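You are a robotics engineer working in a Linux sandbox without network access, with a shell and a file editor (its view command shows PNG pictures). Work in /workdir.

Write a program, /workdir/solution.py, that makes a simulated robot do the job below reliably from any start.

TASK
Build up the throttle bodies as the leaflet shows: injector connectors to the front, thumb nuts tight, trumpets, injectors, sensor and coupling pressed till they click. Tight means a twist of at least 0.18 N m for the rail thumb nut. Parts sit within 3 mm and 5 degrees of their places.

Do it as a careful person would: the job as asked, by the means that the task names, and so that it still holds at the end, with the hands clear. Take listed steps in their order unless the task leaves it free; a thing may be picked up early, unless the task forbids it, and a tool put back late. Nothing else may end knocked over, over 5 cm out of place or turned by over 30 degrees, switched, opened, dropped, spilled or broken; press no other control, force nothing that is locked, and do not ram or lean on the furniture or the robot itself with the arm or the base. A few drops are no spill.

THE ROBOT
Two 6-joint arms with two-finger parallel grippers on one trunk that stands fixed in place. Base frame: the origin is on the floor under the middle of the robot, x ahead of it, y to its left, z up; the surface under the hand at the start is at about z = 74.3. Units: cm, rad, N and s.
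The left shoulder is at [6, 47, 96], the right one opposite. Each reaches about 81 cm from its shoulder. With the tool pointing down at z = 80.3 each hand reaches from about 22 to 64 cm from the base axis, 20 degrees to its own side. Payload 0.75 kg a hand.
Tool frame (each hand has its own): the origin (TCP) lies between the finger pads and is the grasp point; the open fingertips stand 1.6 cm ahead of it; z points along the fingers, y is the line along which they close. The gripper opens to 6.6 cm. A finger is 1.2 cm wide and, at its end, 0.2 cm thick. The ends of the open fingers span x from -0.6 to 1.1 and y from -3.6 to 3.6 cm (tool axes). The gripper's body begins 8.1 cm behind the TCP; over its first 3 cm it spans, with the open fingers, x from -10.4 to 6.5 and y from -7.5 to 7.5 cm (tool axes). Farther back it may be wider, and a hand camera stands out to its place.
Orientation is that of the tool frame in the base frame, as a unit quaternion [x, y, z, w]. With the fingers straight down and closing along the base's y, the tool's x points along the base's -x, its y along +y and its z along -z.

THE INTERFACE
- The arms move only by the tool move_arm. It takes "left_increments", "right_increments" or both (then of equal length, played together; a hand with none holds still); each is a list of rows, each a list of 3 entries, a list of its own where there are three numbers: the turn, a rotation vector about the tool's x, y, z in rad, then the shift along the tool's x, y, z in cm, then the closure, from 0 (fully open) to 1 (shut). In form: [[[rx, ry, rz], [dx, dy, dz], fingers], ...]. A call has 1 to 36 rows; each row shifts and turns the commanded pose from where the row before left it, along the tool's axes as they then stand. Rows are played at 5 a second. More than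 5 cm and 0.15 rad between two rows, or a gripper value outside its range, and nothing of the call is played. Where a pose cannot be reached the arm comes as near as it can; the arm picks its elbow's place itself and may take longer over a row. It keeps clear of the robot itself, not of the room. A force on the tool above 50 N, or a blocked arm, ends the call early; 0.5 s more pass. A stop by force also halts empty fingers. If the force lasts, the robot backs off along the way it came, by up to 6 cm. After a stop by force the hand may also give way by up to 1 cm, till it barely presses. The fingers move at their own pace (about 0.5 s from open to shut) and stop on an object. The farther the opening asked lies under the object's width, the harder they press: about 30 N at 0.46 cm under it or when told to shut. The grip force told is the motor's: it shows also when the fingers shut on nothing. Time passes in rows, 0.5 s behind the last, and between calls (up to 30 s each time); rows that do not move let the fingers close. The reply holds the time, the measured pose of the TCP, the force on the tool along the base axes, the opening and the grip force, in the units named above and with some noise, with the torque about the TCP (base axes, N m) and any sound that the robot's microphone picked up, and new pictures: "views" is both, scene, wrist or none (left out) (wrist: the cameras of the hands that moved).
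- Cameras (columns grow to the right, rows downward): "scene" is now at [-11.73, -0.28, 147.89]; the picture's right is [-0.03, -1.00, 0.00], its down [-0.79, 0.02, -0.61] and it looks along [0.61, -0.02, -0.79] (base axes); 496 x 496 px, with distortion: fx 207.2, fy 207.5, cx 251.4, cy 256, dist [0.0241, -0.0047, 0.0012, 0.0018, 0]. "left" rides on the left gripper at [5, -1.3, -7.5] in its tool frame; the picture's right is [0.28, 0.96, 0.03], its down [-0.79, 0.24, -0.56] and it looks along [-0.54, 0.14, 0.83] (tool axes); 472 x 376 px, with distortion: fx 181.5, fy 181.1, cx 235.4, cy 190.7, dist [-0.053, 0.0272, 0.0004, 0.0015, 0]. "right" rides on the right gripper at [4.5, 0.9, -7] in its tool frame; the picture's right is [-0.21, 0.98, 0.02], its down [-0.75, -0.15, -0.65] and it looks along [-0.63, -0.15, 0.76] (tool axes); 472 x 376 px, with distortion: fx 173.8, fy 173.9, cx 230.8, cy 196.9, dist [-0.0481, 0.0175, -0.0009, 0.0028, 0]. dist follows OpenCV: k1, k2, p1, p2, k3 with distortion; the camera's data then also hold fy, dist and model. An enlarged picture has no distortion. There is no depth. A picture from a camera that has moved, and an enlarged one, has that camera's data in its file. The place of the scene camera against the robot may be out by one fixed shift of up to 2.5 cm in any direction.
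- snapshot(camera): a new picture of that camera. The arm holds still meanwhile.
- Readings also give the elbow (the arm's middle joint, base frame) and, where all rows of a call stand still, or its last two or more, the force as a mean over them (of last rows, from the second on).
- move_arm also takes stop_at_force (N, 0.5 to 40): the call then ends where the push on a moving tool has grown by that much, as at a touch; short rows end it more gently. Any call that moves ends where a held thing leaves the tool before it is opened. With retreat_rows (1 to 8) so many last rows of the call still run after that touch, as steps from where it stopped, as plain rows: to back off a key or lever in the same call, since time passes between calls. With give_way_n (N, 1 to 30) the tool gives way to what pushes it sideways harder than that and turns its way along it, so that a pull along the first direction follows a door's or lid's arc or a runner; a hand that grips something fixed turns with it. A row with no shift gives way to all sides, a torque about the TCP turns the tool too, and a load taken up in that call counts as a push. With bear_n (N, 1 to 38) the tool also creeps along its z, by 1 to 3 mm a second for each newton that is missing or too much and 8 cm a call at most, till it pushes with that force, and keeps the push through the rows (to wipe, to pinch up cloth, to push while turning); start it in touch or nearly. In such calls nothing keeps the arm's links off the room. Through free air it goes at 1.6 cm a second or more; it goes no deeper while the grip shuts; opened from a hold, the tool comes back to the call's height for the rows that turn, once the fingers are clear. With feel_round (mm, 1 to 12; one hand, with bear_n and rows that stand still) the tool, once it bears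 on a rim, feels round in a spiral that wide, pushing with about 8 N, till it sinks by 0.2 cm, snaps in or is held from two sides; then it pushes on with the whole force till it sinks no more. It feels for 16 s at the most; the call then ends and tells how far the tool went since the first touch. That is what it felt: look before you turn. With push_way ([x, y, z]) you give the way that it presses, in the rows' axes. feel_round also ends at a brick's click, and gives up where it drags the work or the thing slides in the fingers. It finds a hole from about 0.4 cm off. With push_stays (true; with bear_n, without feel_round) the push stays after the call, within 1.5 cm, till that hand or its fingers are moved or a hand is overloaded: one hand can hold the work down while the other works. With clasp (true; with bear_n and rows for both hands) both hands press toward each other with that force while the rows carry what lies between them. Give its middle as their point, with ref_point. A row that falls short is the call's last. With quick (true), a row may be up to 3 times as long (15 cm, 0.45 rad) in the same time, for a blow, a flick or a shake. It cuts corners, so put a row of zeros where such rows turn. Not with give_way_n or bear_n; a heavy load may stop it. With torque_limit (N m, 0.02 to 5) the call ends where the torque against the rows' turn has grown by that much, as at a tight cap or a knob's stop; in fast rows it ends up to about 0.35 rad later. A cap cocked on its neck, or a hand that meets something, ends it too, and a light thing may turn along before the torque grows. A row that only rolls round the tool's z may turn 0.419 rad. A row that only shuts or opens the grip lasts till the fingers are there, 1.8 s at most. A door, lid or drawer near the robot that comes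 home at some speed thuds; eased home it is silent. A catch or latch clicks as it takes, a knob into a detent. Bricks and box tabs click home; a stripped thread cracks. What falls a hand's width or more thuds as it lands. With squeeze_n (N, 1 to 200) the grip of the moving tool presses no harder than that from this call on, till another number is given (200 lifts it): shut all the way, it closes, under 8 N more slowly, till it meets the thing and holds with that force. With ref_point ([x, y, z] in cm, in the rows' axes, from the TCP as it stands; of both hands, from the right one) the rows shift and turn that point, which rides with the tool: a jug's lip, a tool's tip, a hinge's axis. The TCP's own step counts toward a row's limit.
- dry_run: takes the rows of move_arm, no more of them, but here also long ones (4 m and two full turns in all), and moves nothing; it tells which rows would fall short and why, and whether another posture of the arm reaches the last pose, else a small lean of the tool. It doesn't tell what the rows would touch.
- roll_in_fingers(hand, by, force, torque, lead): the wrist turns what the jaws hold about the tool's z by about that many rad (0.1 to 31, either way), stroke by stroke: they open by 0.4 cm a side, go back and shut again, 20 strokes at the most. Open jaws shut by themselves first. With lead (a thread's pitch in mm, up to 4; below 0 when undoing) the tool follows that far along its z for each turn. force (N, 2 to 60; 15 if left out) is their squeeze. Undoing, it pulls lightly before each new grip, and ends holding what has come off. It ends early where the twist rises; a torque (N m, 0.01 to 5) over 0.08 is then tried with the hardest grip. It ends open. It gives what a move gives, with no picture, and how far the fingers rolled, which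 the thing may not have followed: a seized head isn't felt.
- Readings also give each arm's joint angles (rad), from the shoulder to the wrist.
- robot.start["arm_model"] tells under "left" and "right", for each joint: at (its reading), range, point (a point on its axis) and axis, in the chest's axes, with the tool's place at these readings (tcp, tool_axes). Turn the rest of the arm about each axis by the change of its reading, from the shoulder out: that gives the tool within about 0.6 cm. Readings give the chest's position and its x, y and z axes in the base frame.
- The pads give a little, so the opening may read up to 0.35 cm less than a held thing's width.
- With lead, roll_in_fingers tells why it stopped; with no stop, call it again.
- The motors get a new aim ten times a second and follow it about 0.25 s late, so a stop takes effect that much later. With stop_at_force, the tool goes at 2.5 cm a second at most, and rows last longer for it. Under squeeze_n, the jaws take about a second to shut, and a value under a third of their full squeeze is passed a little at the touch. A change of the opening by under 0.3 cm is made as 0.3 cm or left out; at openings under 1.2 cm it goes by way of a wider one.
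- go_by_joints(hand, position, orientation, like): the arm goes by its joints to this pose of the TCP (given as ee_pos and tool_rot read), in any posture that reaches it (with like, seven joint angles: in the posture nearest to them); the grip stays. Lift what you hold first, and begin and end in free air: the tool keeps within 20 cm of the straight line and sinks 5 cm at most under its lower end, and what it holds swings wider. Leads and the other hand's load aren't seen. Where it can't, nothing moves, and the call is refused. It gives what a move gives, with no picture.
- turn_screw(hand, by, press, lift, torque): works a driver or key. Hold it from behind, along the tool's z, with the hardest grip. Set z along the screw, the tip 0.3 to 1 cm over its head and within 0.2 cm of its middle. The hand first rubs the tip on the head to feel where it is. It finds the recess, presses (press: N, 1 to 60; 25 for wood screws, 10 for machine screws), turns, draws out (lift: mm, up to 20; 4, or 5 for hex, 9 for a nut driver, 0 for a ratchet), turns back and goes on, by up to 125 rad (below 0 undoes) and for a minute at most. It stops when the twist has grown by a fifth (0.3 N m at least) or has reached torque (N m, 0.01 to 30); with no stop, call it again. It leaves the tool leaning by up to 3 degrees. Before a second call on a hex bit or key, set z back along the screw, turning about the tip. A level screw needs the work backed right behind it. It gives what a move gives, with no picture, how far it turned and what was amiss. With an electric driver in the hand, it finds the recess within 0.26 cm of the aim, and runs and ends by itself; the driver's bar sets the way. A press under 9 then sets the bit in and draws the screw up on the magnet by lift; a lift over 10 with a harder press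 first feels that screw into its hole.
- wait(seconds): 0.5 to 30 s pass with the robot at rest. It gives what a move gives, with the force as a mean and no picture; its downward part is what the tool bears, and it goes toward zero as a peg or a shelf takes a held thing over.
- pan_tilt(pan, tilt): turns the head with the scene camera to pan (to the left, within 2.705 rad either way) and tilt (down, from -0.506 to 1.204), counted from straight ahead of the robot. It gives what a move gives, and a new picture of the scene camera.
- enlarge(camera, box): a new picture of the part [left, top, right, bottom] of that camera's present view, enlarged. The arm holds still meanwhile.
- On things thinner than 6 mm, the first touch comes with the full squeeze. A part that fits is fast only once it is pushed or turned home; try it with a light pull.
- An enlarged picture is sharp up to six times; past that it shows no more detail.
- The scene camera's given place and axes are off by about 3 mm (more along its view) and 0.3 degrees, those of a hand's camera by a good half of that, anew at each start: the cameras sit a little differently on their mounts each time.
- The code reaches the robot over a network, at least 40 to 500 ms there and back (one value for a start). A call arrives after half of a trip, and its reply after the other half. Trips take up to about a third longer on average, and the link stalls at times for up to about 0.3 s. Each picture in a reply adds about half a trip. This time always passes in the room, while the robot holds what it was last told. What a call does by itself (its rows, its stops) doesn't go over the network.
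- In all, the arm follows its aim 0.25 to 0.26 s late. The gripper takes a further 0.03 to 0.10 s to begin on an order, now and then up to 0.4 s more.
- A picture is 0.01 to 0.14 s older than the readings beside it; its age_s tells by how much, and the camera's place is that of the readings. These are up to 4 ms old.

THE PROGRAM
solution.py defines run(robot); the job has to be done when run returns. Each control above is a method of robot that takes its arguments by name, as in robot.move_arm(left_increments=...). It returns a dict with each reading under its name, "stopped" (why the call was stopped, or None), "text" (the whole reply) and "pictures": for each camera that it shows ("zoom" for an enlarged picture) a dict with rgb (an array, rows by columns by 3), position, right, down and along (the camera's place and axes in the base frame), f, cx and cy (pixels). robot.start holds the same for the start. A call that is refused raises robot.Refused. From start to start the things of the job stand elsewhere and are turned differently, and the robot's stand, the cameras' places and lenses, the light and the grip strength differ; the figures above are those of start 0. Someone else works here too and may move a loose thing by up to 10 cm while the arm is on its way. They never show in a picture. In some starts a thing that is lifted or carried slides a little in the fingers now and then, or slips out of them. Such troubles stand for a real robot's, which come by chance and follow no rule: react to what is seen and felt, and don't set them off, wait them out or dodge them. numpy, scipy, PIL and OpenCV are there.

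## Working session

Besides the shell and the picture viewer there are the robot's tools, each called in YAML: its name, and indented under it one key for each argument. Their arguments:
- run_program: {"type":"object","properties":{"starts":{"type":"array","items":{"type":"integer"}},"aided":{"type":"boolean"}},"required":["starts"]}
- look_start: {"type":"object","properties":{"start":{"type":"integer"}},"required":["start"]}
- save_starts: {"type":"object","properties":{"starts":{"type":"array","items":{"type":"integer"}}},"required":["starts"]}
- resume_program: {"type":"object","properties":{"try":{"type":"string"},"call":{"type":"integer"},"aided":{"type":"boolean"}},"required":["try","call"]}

Start 0 reads:
t: 0.0
left_ee_pos: [35.52, 22.05, 104.8]
left_tool_rot: [0.001, 1.0, 0.004, -0.005]
left_contact_force: [-0.3, -0.4, 0.5]
left_torque: [0.01, 0.03, 0.02]
left_finger_gap: 6.6
left_gripper_force: 0.1
left_joint angles: [0.702, 0.099, 0.0, 1.487, 0.0, 1.569, 0.7]
left_elbow: [12.79, 41.19, 125.29]
right_ee_pos: [34.27, -8.5, 96.82]
right_tool_rot: [0.0, 1.0, -0.007, -0.004]
right_contact_force: [-0.3, -0.9, -0.2]
right_torque: [0.0, 0.02, -0.03]
right_finger_gap: 6.6
right_gripper_force: 0.1
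right_joint angles: [0.937, 0.447, 0.0, 1.248, -0.002, 1.463, 0.937]
right_elbow: [16.81, -32.19, 120.49]
chest position: [0.02, 0.01, 95.99]
chest axes: [[1.0, 0.0, 0.0], [0.0, 1.0, 0.0], [0.0, 0.0, 1.0]]
head pan, tilt: [-0.031, 0.916]
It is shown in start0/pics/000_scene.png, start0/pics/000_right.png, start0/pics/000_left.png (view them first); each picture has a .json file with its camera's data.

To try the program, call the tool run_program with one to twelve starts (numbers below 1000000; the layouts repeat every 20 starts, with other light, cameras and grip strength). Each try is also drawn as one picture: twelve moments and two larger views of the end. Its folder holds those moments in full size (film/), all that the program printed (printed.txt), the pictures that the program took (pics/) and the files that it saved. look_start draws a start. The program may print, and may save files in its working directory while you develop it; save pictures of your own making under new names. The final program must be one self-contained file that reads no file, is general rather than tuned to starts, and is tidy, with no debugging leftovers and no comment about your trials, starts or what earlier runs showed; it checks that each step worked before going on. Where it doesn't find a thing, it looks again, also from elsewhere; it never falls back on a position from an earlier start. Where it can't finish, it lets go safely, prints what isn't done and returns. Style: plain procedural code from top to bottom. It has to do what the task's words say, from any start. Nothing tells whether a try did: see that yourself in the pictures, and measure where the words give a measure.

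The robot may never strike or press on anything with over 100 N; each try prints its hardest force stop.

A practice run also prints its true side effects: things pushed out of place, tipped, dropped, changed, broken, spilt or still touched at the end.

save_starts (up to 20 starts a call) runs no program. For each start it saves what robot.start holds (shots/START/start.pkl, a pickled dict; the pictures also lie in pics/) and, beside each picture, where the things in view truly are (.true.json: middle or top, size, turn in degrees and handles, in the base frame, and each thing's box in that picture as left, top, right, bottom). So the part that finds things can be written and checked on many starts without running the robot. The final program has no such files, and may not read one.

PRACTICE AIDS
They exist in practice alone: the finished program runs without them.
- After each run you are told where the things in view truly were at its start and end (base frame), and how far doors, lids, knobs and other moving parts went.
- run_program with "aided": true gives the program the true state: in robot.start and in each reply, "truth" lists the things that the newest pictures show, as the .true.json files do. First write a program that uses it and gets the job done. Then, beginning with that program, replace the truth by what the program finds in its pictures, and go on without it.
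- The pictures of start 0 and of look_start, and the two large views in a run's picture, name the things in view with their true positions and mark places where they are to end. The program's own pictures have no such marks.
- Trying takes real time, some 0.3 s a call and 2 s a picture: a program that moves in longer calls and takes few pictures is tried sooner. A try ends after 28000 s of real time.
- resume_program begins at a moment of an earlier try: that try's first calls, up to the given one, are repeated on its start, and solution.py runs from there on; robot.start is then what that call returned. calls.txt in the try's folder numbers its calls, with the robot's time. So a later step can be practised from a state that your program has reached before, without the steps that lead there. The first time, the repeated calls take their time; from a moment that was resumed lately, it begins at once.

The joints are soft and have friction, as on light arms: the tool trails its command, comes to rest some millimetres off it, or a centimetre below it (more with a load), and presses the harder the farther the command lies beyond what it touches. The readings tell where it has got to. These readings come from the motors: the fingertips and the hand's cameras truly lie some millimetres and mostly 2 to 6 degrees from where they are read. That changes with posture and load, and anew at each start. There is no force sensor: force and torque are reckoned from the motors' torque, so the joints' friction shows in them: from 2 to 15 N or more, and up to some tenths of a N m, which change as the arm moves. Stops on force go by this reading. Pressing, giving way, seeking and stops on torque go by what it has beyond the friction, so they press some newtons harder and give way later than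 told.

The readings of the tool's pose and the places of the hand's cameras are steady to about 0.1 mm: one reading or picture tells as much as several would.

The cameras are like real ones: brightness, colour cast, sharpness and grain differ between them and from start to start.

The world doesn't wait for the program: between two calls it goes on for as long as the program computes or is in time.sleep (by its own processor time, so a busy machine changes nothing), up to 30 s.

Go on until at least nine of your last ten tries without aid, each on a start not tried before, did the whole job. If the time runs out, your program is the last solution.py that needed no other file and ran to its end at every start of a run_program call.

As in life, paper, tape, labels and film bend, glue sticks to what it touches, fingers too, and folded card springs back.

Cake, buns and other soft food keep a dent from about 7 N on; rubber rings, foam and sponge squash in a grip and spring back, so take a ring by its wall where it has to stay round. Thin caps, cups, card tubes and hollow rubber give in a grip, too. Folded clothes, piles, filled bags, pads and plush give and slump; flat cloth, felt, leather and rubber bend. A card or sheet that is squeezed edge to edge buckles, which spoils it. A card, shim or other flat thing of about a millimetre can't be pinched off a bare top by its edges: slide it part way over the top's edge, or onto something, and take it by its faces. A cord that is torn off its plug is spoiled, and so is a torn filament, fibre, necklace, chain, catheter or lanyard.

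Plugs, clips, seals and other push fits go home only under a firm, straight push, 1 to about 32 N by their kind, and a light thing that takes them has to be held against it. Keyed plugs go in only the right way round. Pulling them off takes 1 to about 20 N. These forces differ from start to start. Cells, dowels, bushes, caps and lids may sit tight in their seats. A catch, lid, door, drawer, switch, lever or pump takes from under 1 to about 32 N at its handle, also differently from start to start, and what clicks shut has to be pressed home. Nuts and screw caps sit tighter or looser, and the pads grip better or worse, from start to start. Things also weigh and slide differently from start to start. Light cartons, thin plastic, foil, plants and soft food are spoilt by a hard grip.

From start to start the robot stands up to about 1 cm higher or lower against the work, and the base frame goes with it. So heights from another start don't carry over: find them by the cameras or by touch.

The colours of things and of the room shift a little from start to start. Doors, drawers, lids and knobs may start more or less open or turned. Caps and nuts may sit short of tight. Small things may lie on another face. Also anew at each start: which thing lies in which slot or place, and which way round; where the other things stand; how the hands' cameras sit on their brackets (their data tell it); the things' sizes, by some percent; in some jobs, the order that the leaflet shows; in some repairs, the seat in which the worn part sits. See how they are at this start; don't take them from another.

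```bash
cd /workdir; ls -laR . | head -50; cat start0/pics/*.json; nproc; python3 -c "import cv2, scipy, numpy; print(cv2.__version__, scipy.__version__, numpy.__version__)"
```

```text
.:
total 16
drwxr-xr-x  4 agent agent 4096 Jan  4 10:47 .
drwxr-xr-x 22 root  root  4096 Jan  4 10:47 ..
drwxr-xr-x  2 agent agent 4096 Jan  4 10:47 pics
drwxr-xr-x  3 agent agent 4096 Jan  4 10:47 start0

./pics:
total 8
drwxr-xr-x 2 agent agent 4096 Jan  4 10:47 .
drwxr-xr-x 4 agent agent 4096 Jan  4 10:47 ..

./start0:
total 12
drwxr-xr-x 3 agent agent 4096 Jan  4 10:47 .
drwxr-xr-x 4 agent agent 4096 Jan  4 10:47 ..
drwxr-xr-x 2 agent agent 4096 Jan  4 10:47 pics

./start0/pics:
total 824
drwxr-xr-x 2 agent agent   4096 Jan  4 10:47 .
drwxr-xr-x 3 agent agent   4096 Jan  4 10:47 ..
-rw-r--r-- 1 agent agent    272 Jan  1  1970 000_left.json
-rw-r--r-- 1 agent agent 247732 Jan  1  1970 000_left.png
-rw-r--r-- 1 agent agent    275 Jan  1  1970 000_right.json
-rw-r--r-- 1 agent agent 213903 Jan  1  1970 000_right.png
-rw-r--r-- 1 agent agent    276 Jan  1  1970 000_scene.json
-rw-r--r-- 1 agent agent 355559 Jan  1  1970 000_scene.png
{"position": [30.6, 20.72, 112.36], "right": [-0.2781, 0.9604, -0.0141], "down": [0.7988, 0.2394, 0.552], "along": [0.5335, 0.1422, -0.8337], "f": 181.5, "cx": 235.4, "cy": 190.7, "fy": 181.1, "dist": [-0.053, 0.0272, 0.0004, 0.0015, 0], "model": "radial", "age_s": 0.034}{"position": [29.82, -7.34, 103.85], "right": [0.2118, 0.9768, -0.0311], "down": [0.7506, -0.1422, 0.6452], "along": [0.6259, -0.16, -0.7633], "f": 173.8, "cx": 230.8, "cy": 196.9, "fy": 173.9, "dist": [-0.0481, 0.0175, -0.0009, 0.0028, 0], "model": "radial", "age_s": 0.032}{"position": [-11.73, -0.28, 147.89], "right": [-0.0309, -0.9995, 0.0], "down": [-0.7935, 0.0245, -0.6081], "along": [0.6078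, -0.0188, -0.7938], "f": 207.2, "cx": 251.4, "cy": 256.0, "fy": 207.5, "dist": [0.0241, -0.0047, 0.0012, 0.0018, 0], "model": "radial", "age_s": 0.049}2
4.12.0 1.16.1 2.3.5
```

View /workdir/start0/pics/000_scene.png

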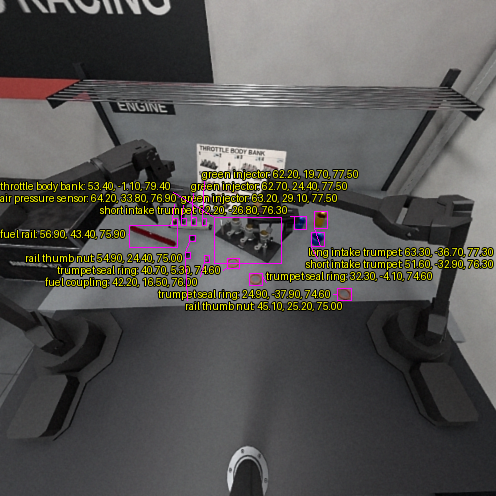

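View /workdir/start0/pics/000_right.png

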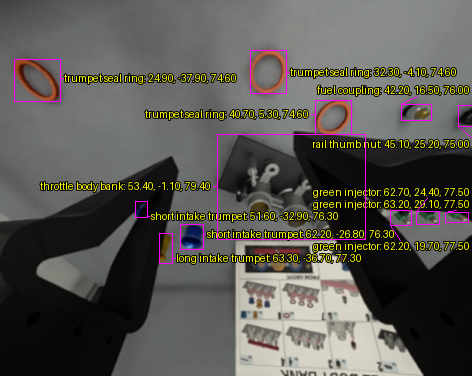

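View /workdir/start0/pics/000_left.png

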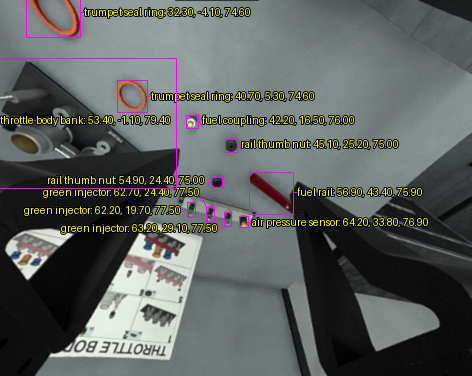

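save_starts:
  starts: [0,1,2,3,4,5,6,7,8,9,10,11,12,13,14,15,16,17,18,19]

```text
shots/0: start.pkl, pics/000_scene.true.json, pics/000_right.true.json, pics/000_left.true.json
shots/1: start.pkl, pics/000_scene.true.json, pics/000_right.true.json, pics/000_left.true.json
shots/2: start.pkl, pics/000_scene.true.json, pics/000_right.true.json, pics/000_left.true.json
shots/3: start.pkl, pics/000_scene.true.json, pics/000_right.true.json, pics/000_left.true.json
shots/4: start.pkl, pics/000_scene.true.json, pics/000_right.true.json, pics/000_left.true.json
shots/5: start.pkl, pics/000_scene.true.json, pics/000_right.true.json, pics/000_left.true.json
shots/6: start.pkl, pics/000_scene.true.json, pics/000_right.true.json, pics/000_left.true.json
shots/7: start.pkl, pics/000_scene.true.json, pics/000_right.true.json, pics/000_left.true.json
shots/8: start.pkl, pics/000_scene.true.json, pics/000_right.true.json, pics/000_left.true.json
shots/9: start.pkl, pics/000_scene.true.json, pics/000_right.true.json, pics/000_left.true.json
shots/10: start.pkl, pics/000_scene.true.json, pics/000_right.true.json, pics/000_left.true.json
shots/11: start.pkl, pics/000_scene.true.json, pics/000_right.true.json, pics/000_left.true.json
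shots/12: start.pkl, pics/000_scene.true.json, pics/000_right.true.json, pics/000_left.true.json
shots/13: start.pkl, pics/000_scene.true.json, pics/000_right.true.json, pics/000_left.true.json
shots/14: start.pkl, pics/000_scene.true.json, pics/000_right.true.json, pics/000_left.true.json
shots/15: start.pkl, pics/000_scene.true.json, pics/000_right.true.json, pics/000_left.true.json
shots/16: start.pkl, pics/000_scene.true.json, pics/000_right.true.json, pics/000_left.true.json
shots/17: start.pkl, pics/000_scene.true.json, pics/000_right.true.json, pics/000_left.true.json
shots/18: start.pkl, pics/000_scene.true.json, pics/000_right.true.json, pics/000_left.true.json
shots/19: start.pkl, pics/000_scene.true.json, pics/000_right.true.json, pics/000_left.true.json
```

```bash
cd /workdir; cat > solution.py <<'EOF'
import numpy as np, pickle
def run(robot):
    s = robot.start
    print({k:v for k,v in s.items() if k!='pictures'})
    for box in ([190,135,290,235],[192,138,242,188],[236,140,286,190],[205,200,290,285],[120,195,220,295],[280,200,340,260],[165,205,215,255]):
        r = robot.enlarge(camera='scene', box=box)
        print(r['text'])
        print({k:v for k,v in r['pictures']['zoom'].items() if k!='rgb'}, r['pictures']['zoom']['rgb'].shape)
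EOF
```

```text
(no output)
```

run_program:
  starts: [0]
  aided: true

```text
start 0: the program ran to its end; ended at 1 s after 7 calls; force stops 0; side effects: none; picture: runs/002_start0/film.png
truly, at the start (base frame, cm): trumpet seal ring middle [40.7, 5.3, 74.6]; trumpet seal ring middle [24.9, -37.9, 74.6]; trumpet seal ring middle [32.3, -4.1, 74.6]; fuel rail middle [56.9, 43.4, 75.9], turned 64.0 degrees; short intake trumpet middle [62.2, -26.8, 76.3], turned -129.0 degrees; green injector middle [63.2, 29.1, 77.5], turned -96.0 degrees; long intake trumpet middle [63.3, -36.7, 77.3], turned 50.0 degrees; green injector middle [62.7, 24.4, 77.5], turned -96.0 degrees; short intake trumpet middle [51.6, -32.9, 76.3], turned 64.0 degrees; green injector middle [62.2, 19.7, 77.5], turned -96.0 degrees; air pressure sensor middle [64.2, 33.8, 76.9], turned -96.0 degrees; fuel coupling middle [42.2, 16.5, 76.0], turned 89.0 degrees; rail thumb nut middle [54.9, 24.4, 75.0], turned 119.0 degrees; rail thumb nut middle [45.1, 25.2, 75.0], turned 102.0 degrees; throttle body bank middle [53.4, -1.1, 79.4], turned -125.0 degrees
truly, at the end (base frame, cm): trumpet seal ring middle [40.7, 5.3, 74.6]; trumpet seal ring middle [24.9, -37.9, 74.6]; trumpet seal ring middle [32.3, -4.1, 74.6]; fuel rail middle [56.9, 43.4, 75.9], turned 64.0 degrees; short intake trumpet middle [62.2, -26.8, 76.3], turned -129.0 degrees; green injector middle [63.2, 29.1, 77.5], turned -96.0 degrees; long intake trumpet middle [63.3, -36.7, 77.3], turned 50.0 degrees; green injector middle [62.7, 24.4, 77.5], turned -96.0 degrees; short intake trumpet middle [51.6, -32.9, 76.3], turned 64.0 degrees; green injector middle [62.2, 19.7, 77.5], turned -96.0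 degrees; air pressure sensor middle [64.2, 33.8, 76.9], turned -96.0 degrees; fuel coupling middle [42.2, 16.5, 76.0], turned 89.0 degrees; rail thumb nut middle [54.9, 24.4, 75.0], turned 119.0 degrees; rail thumb nut middle [45.1, 25.2, 75.0], turned 102.0 degrees; throttle body bank middle [53.4, -1.1, 79.4], turned -125.0 degrees
5], [28.57, -16.23, 22.03], [34.43, -8.22, 20.79], [34.35, -8.37, 10.32]], 'axis': [[0.0, 0.0, 1.0], [-0.8064, 0.5914, 0.0], [0.0, 0.0, 0.0], [-0.8064, 0.5914, 0.0], [0.5868, 0.8002, -0.1235], [-0.8066, 0.5912, -0.0021], [-0.0077, -0.014, -0.9999]], 'slides': [False, False, False, False, False, False, False], 'tcp': [34.29, -8.5, 0.82], 'tool_axes': [[-1.0, 0.0004, 0.0069], [0.0003, 0.9999, -0.014], [-0.0069, -0.014, -0.9999]]}}}
4.97 times; it has an f, cx and cy of its own
{'position': array([-11.73,  -0.28, 147.89]), 'right': array([-0.0309, -0.9995,  0.    ]), 'down': array([-0.7935,  0.0245, -0.6081]), 'along': array([ 0.6078, -0.0188, -0.7938]), 'f': 1029.0, 'cx': 304.6, 'cy': 598.5, 'age_s': 0.028} (496, 496, 3)
9.93 times; it has an f, cx and cy of its own
{'position': array([-11.73,  -0.28, 147.89]), 'right': array([-0.0309, -0.9995,  0.    ]), 'down': array([-0.7935,  0.0245, -0.6081]), 'along': array([ 0.6078, -0.0188, -0.7938]), 'f': 2058.0, 'cx': 589.4, 'cy': 1166.8, 'age_s': 0.055} (496, 496, 3)
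9.93 times; it has an f, cx and cy of its own
{'position': array([-11.73,  -0.28, 147.89]), 'right': array([-0.0309, -0.9995,  0.    ]), 'down': array([-0.7935,  0.0245, -0.6081]), 'along': array([ 0.6078, -0.0188, -0.7938]), 'f': 2058.0, 'cx': 153.2, 'cy': 1147.2, 'age_s': 0.024} (496, 496, 3)
5.84 times; it has an f, cx and cy of its own
{'position': array([-11.73,  -0.28, 147.89]), 'right': array([-0.0309, -0.9995,  0.    ]), 'down': array([-0.7935,  0.0245, -0.6081]), 'along': array([ 0.6078, -0.0188, -0.7938]), 'f': 1210.3, 'cx': 270.9, 'cy': 326.6, 'age_s': 0.027} (496, 496, 3)
4.97 times; it has an f, cx and cy of its own
{'position': array([-11.73,  -0.28, 147.89]), 'right': array([-0.0309, -0.9995,  0.    ]), 'down': array([-0.7935,  0.0245, -0.6081]), 'along': array([ 0.6078, -0.0188, -0.7938]), 'f': 1029.8, 'cx': 650.7, 'cy': 302.4, 'age_s': 0.03} (496, 496, 3)
8.29 times; it has an f, cx and cy of its own
{'position': array([-11.73,  -0.28, 147.89]), 'right': array([-0.0309, -0.9995,  0.    ]), 'down': array([-0.7935,  0.0245, -0.6081]), 'along': array([ 0.6078, -0.0188, -0.7938]), 'f': 1717.8, 'cx': -235.5, 'cy': 462.6, 'age_s': 0.057} (496, 496, 3)
9.95 times; it has an f, cx and cy of its own
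{'position': array([-11.73,  -0.28, 147.89]), 'right': array([-0.0309, -0.9995,  0.    ]), 'down': array([-0.7935,  0.0245, -0.6081]), 'along': array([ 0.6078, -0.0188, -0.7938]), 'f': 2061.3, 'cx': 858.3, 'cy': 506.3, 'age_s': 0.05} (496, 496, 3)
```

```bash
cd /workdir; ls -R runs/002_start0; cat runs/002_start0/printed.txt | head -c 9000; echo; cat shots/0/pics/000_scene.true.json; cat runs/002_start0/calls.txt
```

```text
runs/002_start0:
calls.txt
film
film.png
pics
printed.txt
solution.py

runs/002_start0/film:
00_0s.png
01_0s.png
02_0s.png
03_0s.png
04_0s.png
05_0s.png
06_1s.png
07_1s.png
08_1s.png
09_1s.png
10_1s.png
11_1s.png

runs/002_start0/pics:
000_left.json
000_left.png
000_right.json
000_right.png
000_scene.json
000_scene.png
001_zoom.json
001_zoom.png
002_zoom.json
002_zoom.png
003_zoom.json
003_zoom.png
004_zoom.json
004_zoom.png
005_zoom.json
005_zoom.png
006_zoom.json
006_zoom.png
007_zoom.json
007_zoom.png
{'stopped': None, 'text': 't: 0.0\nleft_ee_pos: [35.52, 22.05, 104.8]\nleft_tool_rot: [0.001, 1.0, 0.004, -0.005]\nleft_contact_force: [-0.3, -0.4, 0.5]\nleft_torque: [0.01, 0.03, 0.02]\nleft_finger_gap: 6.6\nleft_gripper_force: 0.1\nleft_joint angles: [0.702, 0.099, 0.0, 1.487, 0.0, 1.569, 0.7]\nleft_elbow: [12.79, 41.19, 125.29]\nright_ee_pos: [34.27, -8.5, 96.82]\nright_tool_rot: [0.0, 1.0, -0.007, -0.004]\nright_contact_force: [-0.3, -0.9, -0.2]\nright_torque: [0.0, 0.02, -0.03]\nright_finger_gap: 6.6\nright_gripper_force: 0.1\nright_joint angles: [0.937, 0.447, 0.0, 1.248, -0.002, 1.463, 0.937]\nright_elbow: [16.81, -32.19, 120.49]\nchest position: [0.02, 0.01, 95.99]\nchest axes: [[1.0, 0.0, 0.0], [0.0, 1.0, 0.0], [0.0, 0.0, 1.0]]\nhead pan, tilt: [-0.031, 0.916]', 't': 0.0, 'left_ee_pos': [35.52, 22.05, 104.8], 'left_tool_rot': [0.001, 1.0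, 0.004, -0.005], 'left_contact_force': [-0.3, -0.4, 0.5], 'left_torque': [0.01, 0.03, 0.02], 'left_finger_gap': 6.6, 'left_gripper_force': 0.1, 'left_joint angles': [0.702, 0.099, 0.0, 1.487, 0.0, 1.569, 0.7], 'left_elbow': [12.79, 41.19, 125.29], 'right_ee_pos': [34.27, -8.5, 96.82], 'right_tool_rot': [0.0, 1.0, -0.007, -0.004], 'right_contact_force': [-0.3, -0.9, -0.2], 'right_torque': [0.0, 0.02, -0.03], 'right_finger_gap': 6.6, 'right_gripper_force': 0.1, 'right_joint angles': [0.937, 0.447, 0.0, 1.248, -0.002, 1.463, 0.937], 'right_elbow': [16.81, -32.19, 120.49], 'chest position': [0.02, 0.01, 95.99], 'chest axes': [[1.0, 0.0, 0.0], [0.0, 1.0, 0.0], [0.0, 0.0, 1.0]], 'head pan, tilt': [-0.031, 0.916], 'truth': [{'name': 'trumpet seal ring', 'centre': [40.7, 5.3, 74.6], 'corners': [[38.8, 6.6, 74.3], [39.2, 3.4, 74.9], [42.4, 3.7, 74.3], [42.4, 6.9, 74.3]], 'top_z': 74.9}, {'name': 'trumpet seal ring', 'centre': [24.9, -37.9, 74.6], 'corners': [[22.9, -36.6, 74.3], [23.5, -39.7, 74.3], [27.0, -38.8, 74.9], [26.1, -35.8, 74.3]], 'top_z': 74.9}, {'name': 'trumpet seal ring', 'centre': [32.3, -4.1, 74.6], 'corners': [[30.1, -4.8, 74.3], [33.5, -6.1, 74.9], [34.5, -3.1, 74.3], [31.5, -1.9, 74.9]], 'top_z': 74.9}, {'name': 'fuel rail', 'centre': [56.9, 43.4, 75.9], 'size': [25.4, 2.0, 3.2], 'yaw': 64.0, 'tilt': 0, 'foot_top_z': [74.3, 77.4]}, {'name': 'short intake trumpet', 'centre': [62.2, -26.8, 76.3], 'size': [5.6, 5.6, 4.0], 'yaw': -129.0, 'tilt': 0, 'foot_top_z': [74.3, 78.2]}, {'name': 'green injector', 'centre': [63.2, 29.1, 77.5], 'size': [1.6, 2.7, 5.4], 'yaw': -96.0, 'tilt': 0, 'foot_top_z': [74.9, 80.2]}, {'name': 'long intake trumpet', 'centre': [63.3, -36.7, 77.3], 'size': [5.6, 5.6, 6.1], 'yaw': 50.0, 'tilt': 0, 'foot_top_z': [74.3, 80.4]}, {'name': 'green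 injector', 'centre': [62.7, 24.4, 77.5], 'size': [1.6, 2.7, 5.4], 'yaw': -96.0, 'tilt': 0, 'foot_top_z': [74.9, 80.2]}, {'name': 'short intake trumpet', 'centre': [51.6, -32.9, 76.3], 'size': [5.6, 5.6, 4.0], 'yaw': 64.0, 'tilt': 0, 'foot_top_z': [74.3, 78.2]}, {'name': 'green injector', 'centre': [62.2, 19.7, 77.5], 'size': [1.6, 2.7, 5.4], 'yaw': -96.0, 'tilt': 0, 'foot_top_z': [74.9, 80.2]}, {'name': 'air pressure sensor', 'centre': [64.2, 33.8, 76.9], 'size': [2.2, 2.2, 4.2], 'yaw': -96.0, 'tilt': 0, 'foot_top_z': [74.9, 79.0]}, {'name': 'fuel coupling', 'centre': [42.2, 16.5, 76.0], 'size': [1.8, 1.8, 3.4], 'yaw': 89.0, 'tilt': 0, 'foot_top_z': [74.3, 77.6]}, {'name': 'rail thumb nut', 'centre': [54.9, 24.4, 75.0], 'size': [2.6, 2.6, 1.5], 'yaw': 119.0, 'tilt': 0, 'foot_top_z': [74.3, 75.8]}, {'name': 'rail thumb nut', 'centre': [45.1, 25.2, 75.0], 'size': [2.6, 2.6, 1.5], 'yaw': 102.0, 'tilt': 0, 'foot_top_z': [74.3, 75.8]}, {'name': 'throttle body bank', 'centre': [53.4, -1.1, 79.4], 'size': [29.7, 11.9, 10.3], 'yaw': -125.0, 'tilt': 0, 'foot_top_z': [74.3, 84.6]}], 'arm_model': {'left': {'at': [0.70127, 0.10018, 0.0, 1.4865, 0.00052, 1.5694, 0.699], 'range': [[-3.05433, 3.05433], [-1.81514, 1.22173], [0.0, 0.0], [0.03491, 3.10669], [-3.05433, 3.05433], [-1.8326, 2.19911], [-3.05433, 3.05433]], 'point': [[6.0, 47.0, -4.8], [6.0, 47.0, 0.0], [6.0, 47.0, 0.0], [12.82, 41.24, 29.25], [28.1, 28.34, 28.94], [35.74, 21.89, 28.78], [35.62, 21.98, 18.3]], 'axis': [[0.0, 0.0, -1.0], [0.6452, 0.764, 0.0], [0.0, 0.0, 0.0], [0.6452, 0.764, 0.0], [-0.7639, 0.6451, 0.0159], [0.6452, 0.764, -0.0006], [0.0114, -0.0089, 0.9999]], 'slides': [False, False, False, False, False, False, False], 'tcp': [35.52, 22.06, 8.8], 'tool_axes': [[-0.9999, 0.0014, 0.0106], [0.0015, 1.0, 0.0089],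 [-0.0106, 0.0089, -0.9999]]}, 'right': {'at': [0.93811, 0.44611, 0.0, 1.24861, -0.00209, 1.46276, 0.93794], 'range': [[-3.05433, 3.05433], [-1.81514, 1.22173], [0.0, 0.0], [0.03491, 3.10669], [-3.05433, 3.05433], [-1.8326, 2.19911], [-3.05433, 3.05433]], 'point': [[6.0, -47.0, -4.81], [6.0, -47.0, 0.0], [6.0, -47.0, 0.0], [16.83, -32.23, 24.5], [28.57, -16.23, 22.03], [34.43, -8.22, 20.79], [34.35, -8.37, 10.32]], 'axis': [[0.0, 0.0, 1.0], [-0.8064, 0.5914, 0.0], [0.0, 0.0, 0.0], [-0.8064, 0.5914, 0.0], [0.5868, 0.8002, -0.1235], [-0.8066, 0.5912, -0.0021], [-0.0077, -0.014, -0.9999]], 'slides': [False, False, False, False, False, False, False], 'tcp': [34.29, -8.5, 0.82], 'tool_axes': [[-1.0, 0.0004, 0.0069], [0.0003, 0.9999, -0.014], [-0.0069, -0.014, -0.9999]]}}}
4.97 times; it has an f, cx and cy of its own
{'position': array([-11.73,  -0.28, 147.89]), 'right': array([-0.0309, -0.9995,  0.    ]), 'down': array([-0.7935,  0.0245, -0.6081]), 'along': array([ 0.6078, -0.0188, -0.7938]), 'f': 1029.0, 'cx': 304.6, 'cy': 598.5, 'age_s': 0.028} (496, 496, 3)
9.93 times; it has an f, cx and cy of its own
{'position': array([-11.73,  -0.28, 147.89]), 'right': array([-0.0309, -0.9995,  0.    ]), 'down': array([-0.7935,  0.0245, -0.6081]), 'along': array([ 0.6078, -0.0188, -0.7938]), 'f': 2058.0, 'cx': 589.4, 'cy': 1166.8, 'age_s': 0.055} (496, 496, 3)
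9.93 times; it has an f, cx and cy of its own
{'position': array([-11.73,  -0.28, 147.89]), 'right': array([-0.0309, -0.9995,  0.    ]), 'down': array([-0.7935,  0.0245, -0.6081]), 'along': array([ 0.6078, -0.0188, -0.7938]), 'f': 2058.0, 'cx': 153.2, 'cy': 1147.2, 'age_s': 0.024} (496, 496, 3)
5.84 times; it has an f, cx and cy of its own
{'position': array([-11.73,  -0.28, 147.89]), 'right': array([-0.0309, -0.9995,  0.    ]), 'down': array([-0.7935,  0.0245, -0.6081]), 'along': array([ 0.6078, -0.0188, -0.7938]), 'f': 1210.3, 'cx': 270.9, 'cy': 326.6, 'age_s': 0.027} (496, 496, 3)
4.97 times; it has an f, cx and cy of its own
{'position': array([-11.73,  -0.28, 147.89]), 'right': array([-0.0309, -0.9995,  0.    ]), 'down': array([-0.7935,  0.0245, -0.6081]), 'along': array([ 0.6078, -0.0188, -0.7938]), 'f': 1029.8, 'cx': 650.7, 'cy': 302.4, 'age_s': 0.03} (496, 496, 3)
8.29 times; it has an f, cx and cy of its own
{'position': array([-11.73,  -0.28, 147.89]), 'right': array([-0.0309, -0.9995,  0.    ]), 'down': array([-0.7935,  0.0245, -0.6081]), 'along': array([ 0.6078, -0.0188, -0.7938]), 'f': 1717.8, 'cx': -235.5, 'cy': 462.6, 'age_s': 0.057} (496, 496, 3)
9.95 times; it has an f, cx and cy of its own
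{'position': array([-11.73,  -0.28, 147.89]), 'right': array([-0.0309, -0.9995,  0.    ]), 'down': array([-0.7935,  0.0245, -0.6081]), 'along': array([ 0.6078, -0.0188, -0.7938]), 'f': 2061.3, 'cx': 858.3, 'cy': 506.3, 'age_s': 0.05} (496, 496, 3)

{"time_s": 0.0, "things": [{"name": "trumpet seal ring", "centre": [40.7, 5.3, 74.6], "corners": [[38.8, 6.6, 74.3], [39.2, 3.4, 74.9], [42.4, 3.7, 74.3], [42.4, 6.9, 74.3]], "top_z": 74.9, "box": [227, 258, 239, 268]}, {"name": "trumpet seal ring", "centre": [24.9, -37.9, 74.6], "corners": [[22.9, -36.6, 74.3], [23.5, -39.7, 74.3], [27.0, -38.8, 74.9], [26.1, -35.8, 74.3]], "top_z": 74.9, "box": [337, 288, 351, 300]}, {"name": "trumpet seal ring", "centre": [32.3, -4.1, 74.6], "corners": [[30.1, -4.8, 74.3], [33.5, -6.1, 74.9], [34.5, -3.1, 74.3], [31.5, -1.9, 74.9]], "top_z": 74.9, "box": [249, 273, 262, 285]}, {"name": "fuel rail", "centre": [56.9, 43.4, 75.9], "size": [25.4, 2.0, 3.2], "yaw": 64.0, "tilt": 0, "foot_top_z": [74.3, 77.4], "box": [129, 225, 177, 247]}, {"name": "short intake trumpet", "centre": [62.2, -26.8, 76.3], "size": [5.6, 5.6, 4.0], "yaw": -129.0, "tilt": 0, "foot_top_z": [74.3, 78.2], "box": [294, 216, 306, 229]}, {"name": "green injector", "centre": [63.2, 29.1, 77.5], "size": [1.6, 2.7, 5.4], "yaw": -96.0, "tilt": 0, "foot_top_z": [74.9, 80.2], "box": [181, 218, 186, 225]}, {"name": "long intake trumpet", "centre": [63.3, -36.7, 77.3], "size": [5.6, 5.6, 6.1], "yaw": 50.0, "tilt": 0, "foot_top_z": [74.3, 80.4], "box": [314, 211, 327, 228]}, {"name": "green injector", "centre": [62.7, 24.4, 77.5], "size": [1.6, 2.7, 5.4], "yaw": -96.0, "tilt": 0, "foot_top_z": [74.9, 80.2], "box": [191, 217, 196, 225]}, {"name": "short intake trumpet", "centre": [51.6, -32.9, 76.3], "size": [5.6, 5.6, 4.0], "yaw": 64.0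, "tilt": 0, "foot_top_z": [74.3, 78.2], "box": [311, 232, 324, 246]}, {"name": "green injector", "centre": [62.2, 19.7, 77.5], "size": [1.6, 2.7, 5.4], "yaw": -96.0, "tilt": 0, "foot_top_z": [74.9, 80.2], "box": [202, 218, 206, 225]}, {"name": "air pressure sensor", "centre": [64.2, 33.8, 76.9], "size": [2.2, 2.2, 4.2], "yaw": -96.0, "tilt": 0, "foot_top_z": [74.9, 79.0], "box": [172, 218, 177, 225]}, {"name": "fuel coupling", "centre": [42.2, 16.5, 76.0], "size": [1.8, 1.8, 3.4], "yaw": 89.0, "tilt": 0, "foot_top_z": [74.3, 77.6], "box": [204, 255, 209, 262]}, {"name": "rail thumb nut", "centre": [54.9, 24.4, 75.0], "size": [2.6, 2.6, 1.5], "yaw": 119.0, "tilt": 0, "foot_top_z": [74.3, 75.8], "box": [189, 235, 195, 241]}, {"name": "rail thumb nut", "centre": [45.1, 25.2, 75.0], "size": [2.6, 2.6, 1.5], "yaw": 102.0, "tilt": 0, "foot_top_z": [74.3, 75.8], "box": [185, 252, 190, 258]}, {"name": "throttle body bank", "centre": [53.4, -1.1, 79.4], "size": [29.7, 11.9, 10.3], "yaw": -125.0, "tilt": 0, "foot_top_z": [74.3, 84.6], "box": [214, 217, 281, 263]}]}1 0.1 s enlarge
2 0.2 s enlarge
3 0.4 s enlarge
4 0.6 s enlarge
5 0.8 s enlarge
6 0.9 s enlarge
7 1.1 s enlarge
```

View /workdir/runs/002_start0/film.png

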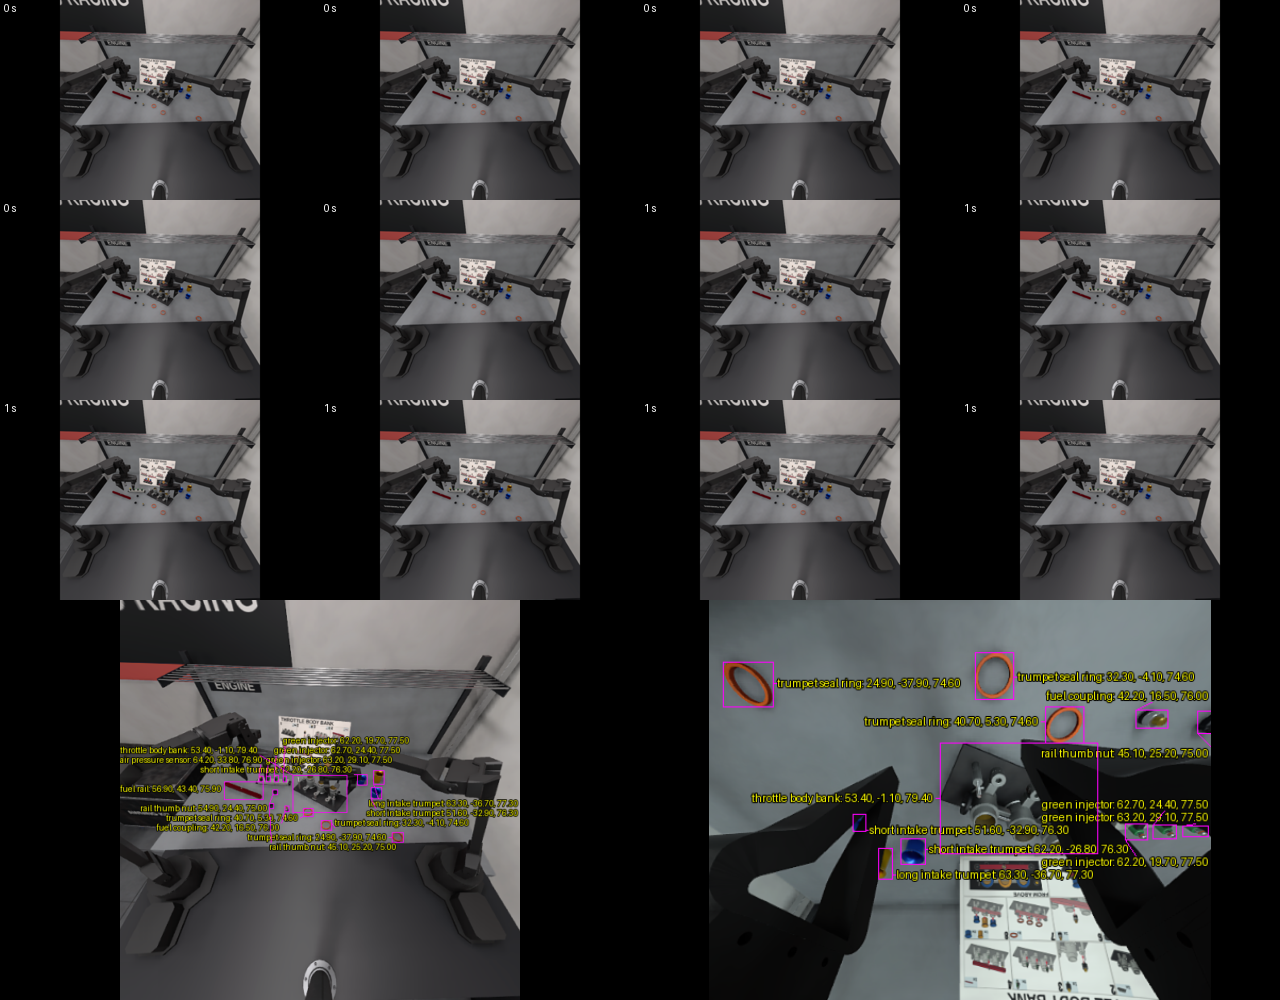

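```bash
cd /workdir; mkdir -p tmp; cat > mont.py <<'EOF'
import sys, cv2, numpy as np
def mont(files, out, cols=3, scale=1.0, label=True):
    ims=[]
    for f in files:
        im = cv2.imread(f) if isinstance(f,str) else f
        if scale!=1: im=cv2.resize(im,None,fx=scale,fy=scale,interpolation=cv2.INTER_CUBIC if scale>1 else cv2.INTER_AREA)
        if label and isinstance(f,str):
            im=im.copy(); cv2.putText(im,f.split('/')[-1][:-4],(3,12),0,0.42,(0,255,255),1)
        ims.append(im)
    h=max(i.shape[0] for i in ims); w=max(i.shape[1] for i in ims)
    rows=(len(ims)+cols-1)//cols
    M=np.zeros((rows*h,min(cols,len(ims))*w,3),np.uint8)
    for k,i in enumerate(ims):
        M[(k//cols)*h:(k//cols)*h+i.shape[0],(k%cols)*w:(k%cols)*w+i.shape[1]]=i
    cv2.imwrite(out,M)
if __name__=='__main__':
    mont(sys.argv[4:],sys.argv[1],int(sys.argv[2]),float(sys.argv[3]))
EOF
python3 mont.py tmp/a.png 3 1 runs/002_start0/pics/00[1-7]_zoom.png runs/002_start0/pics/000_scene.png
```

```text
(no output)
```

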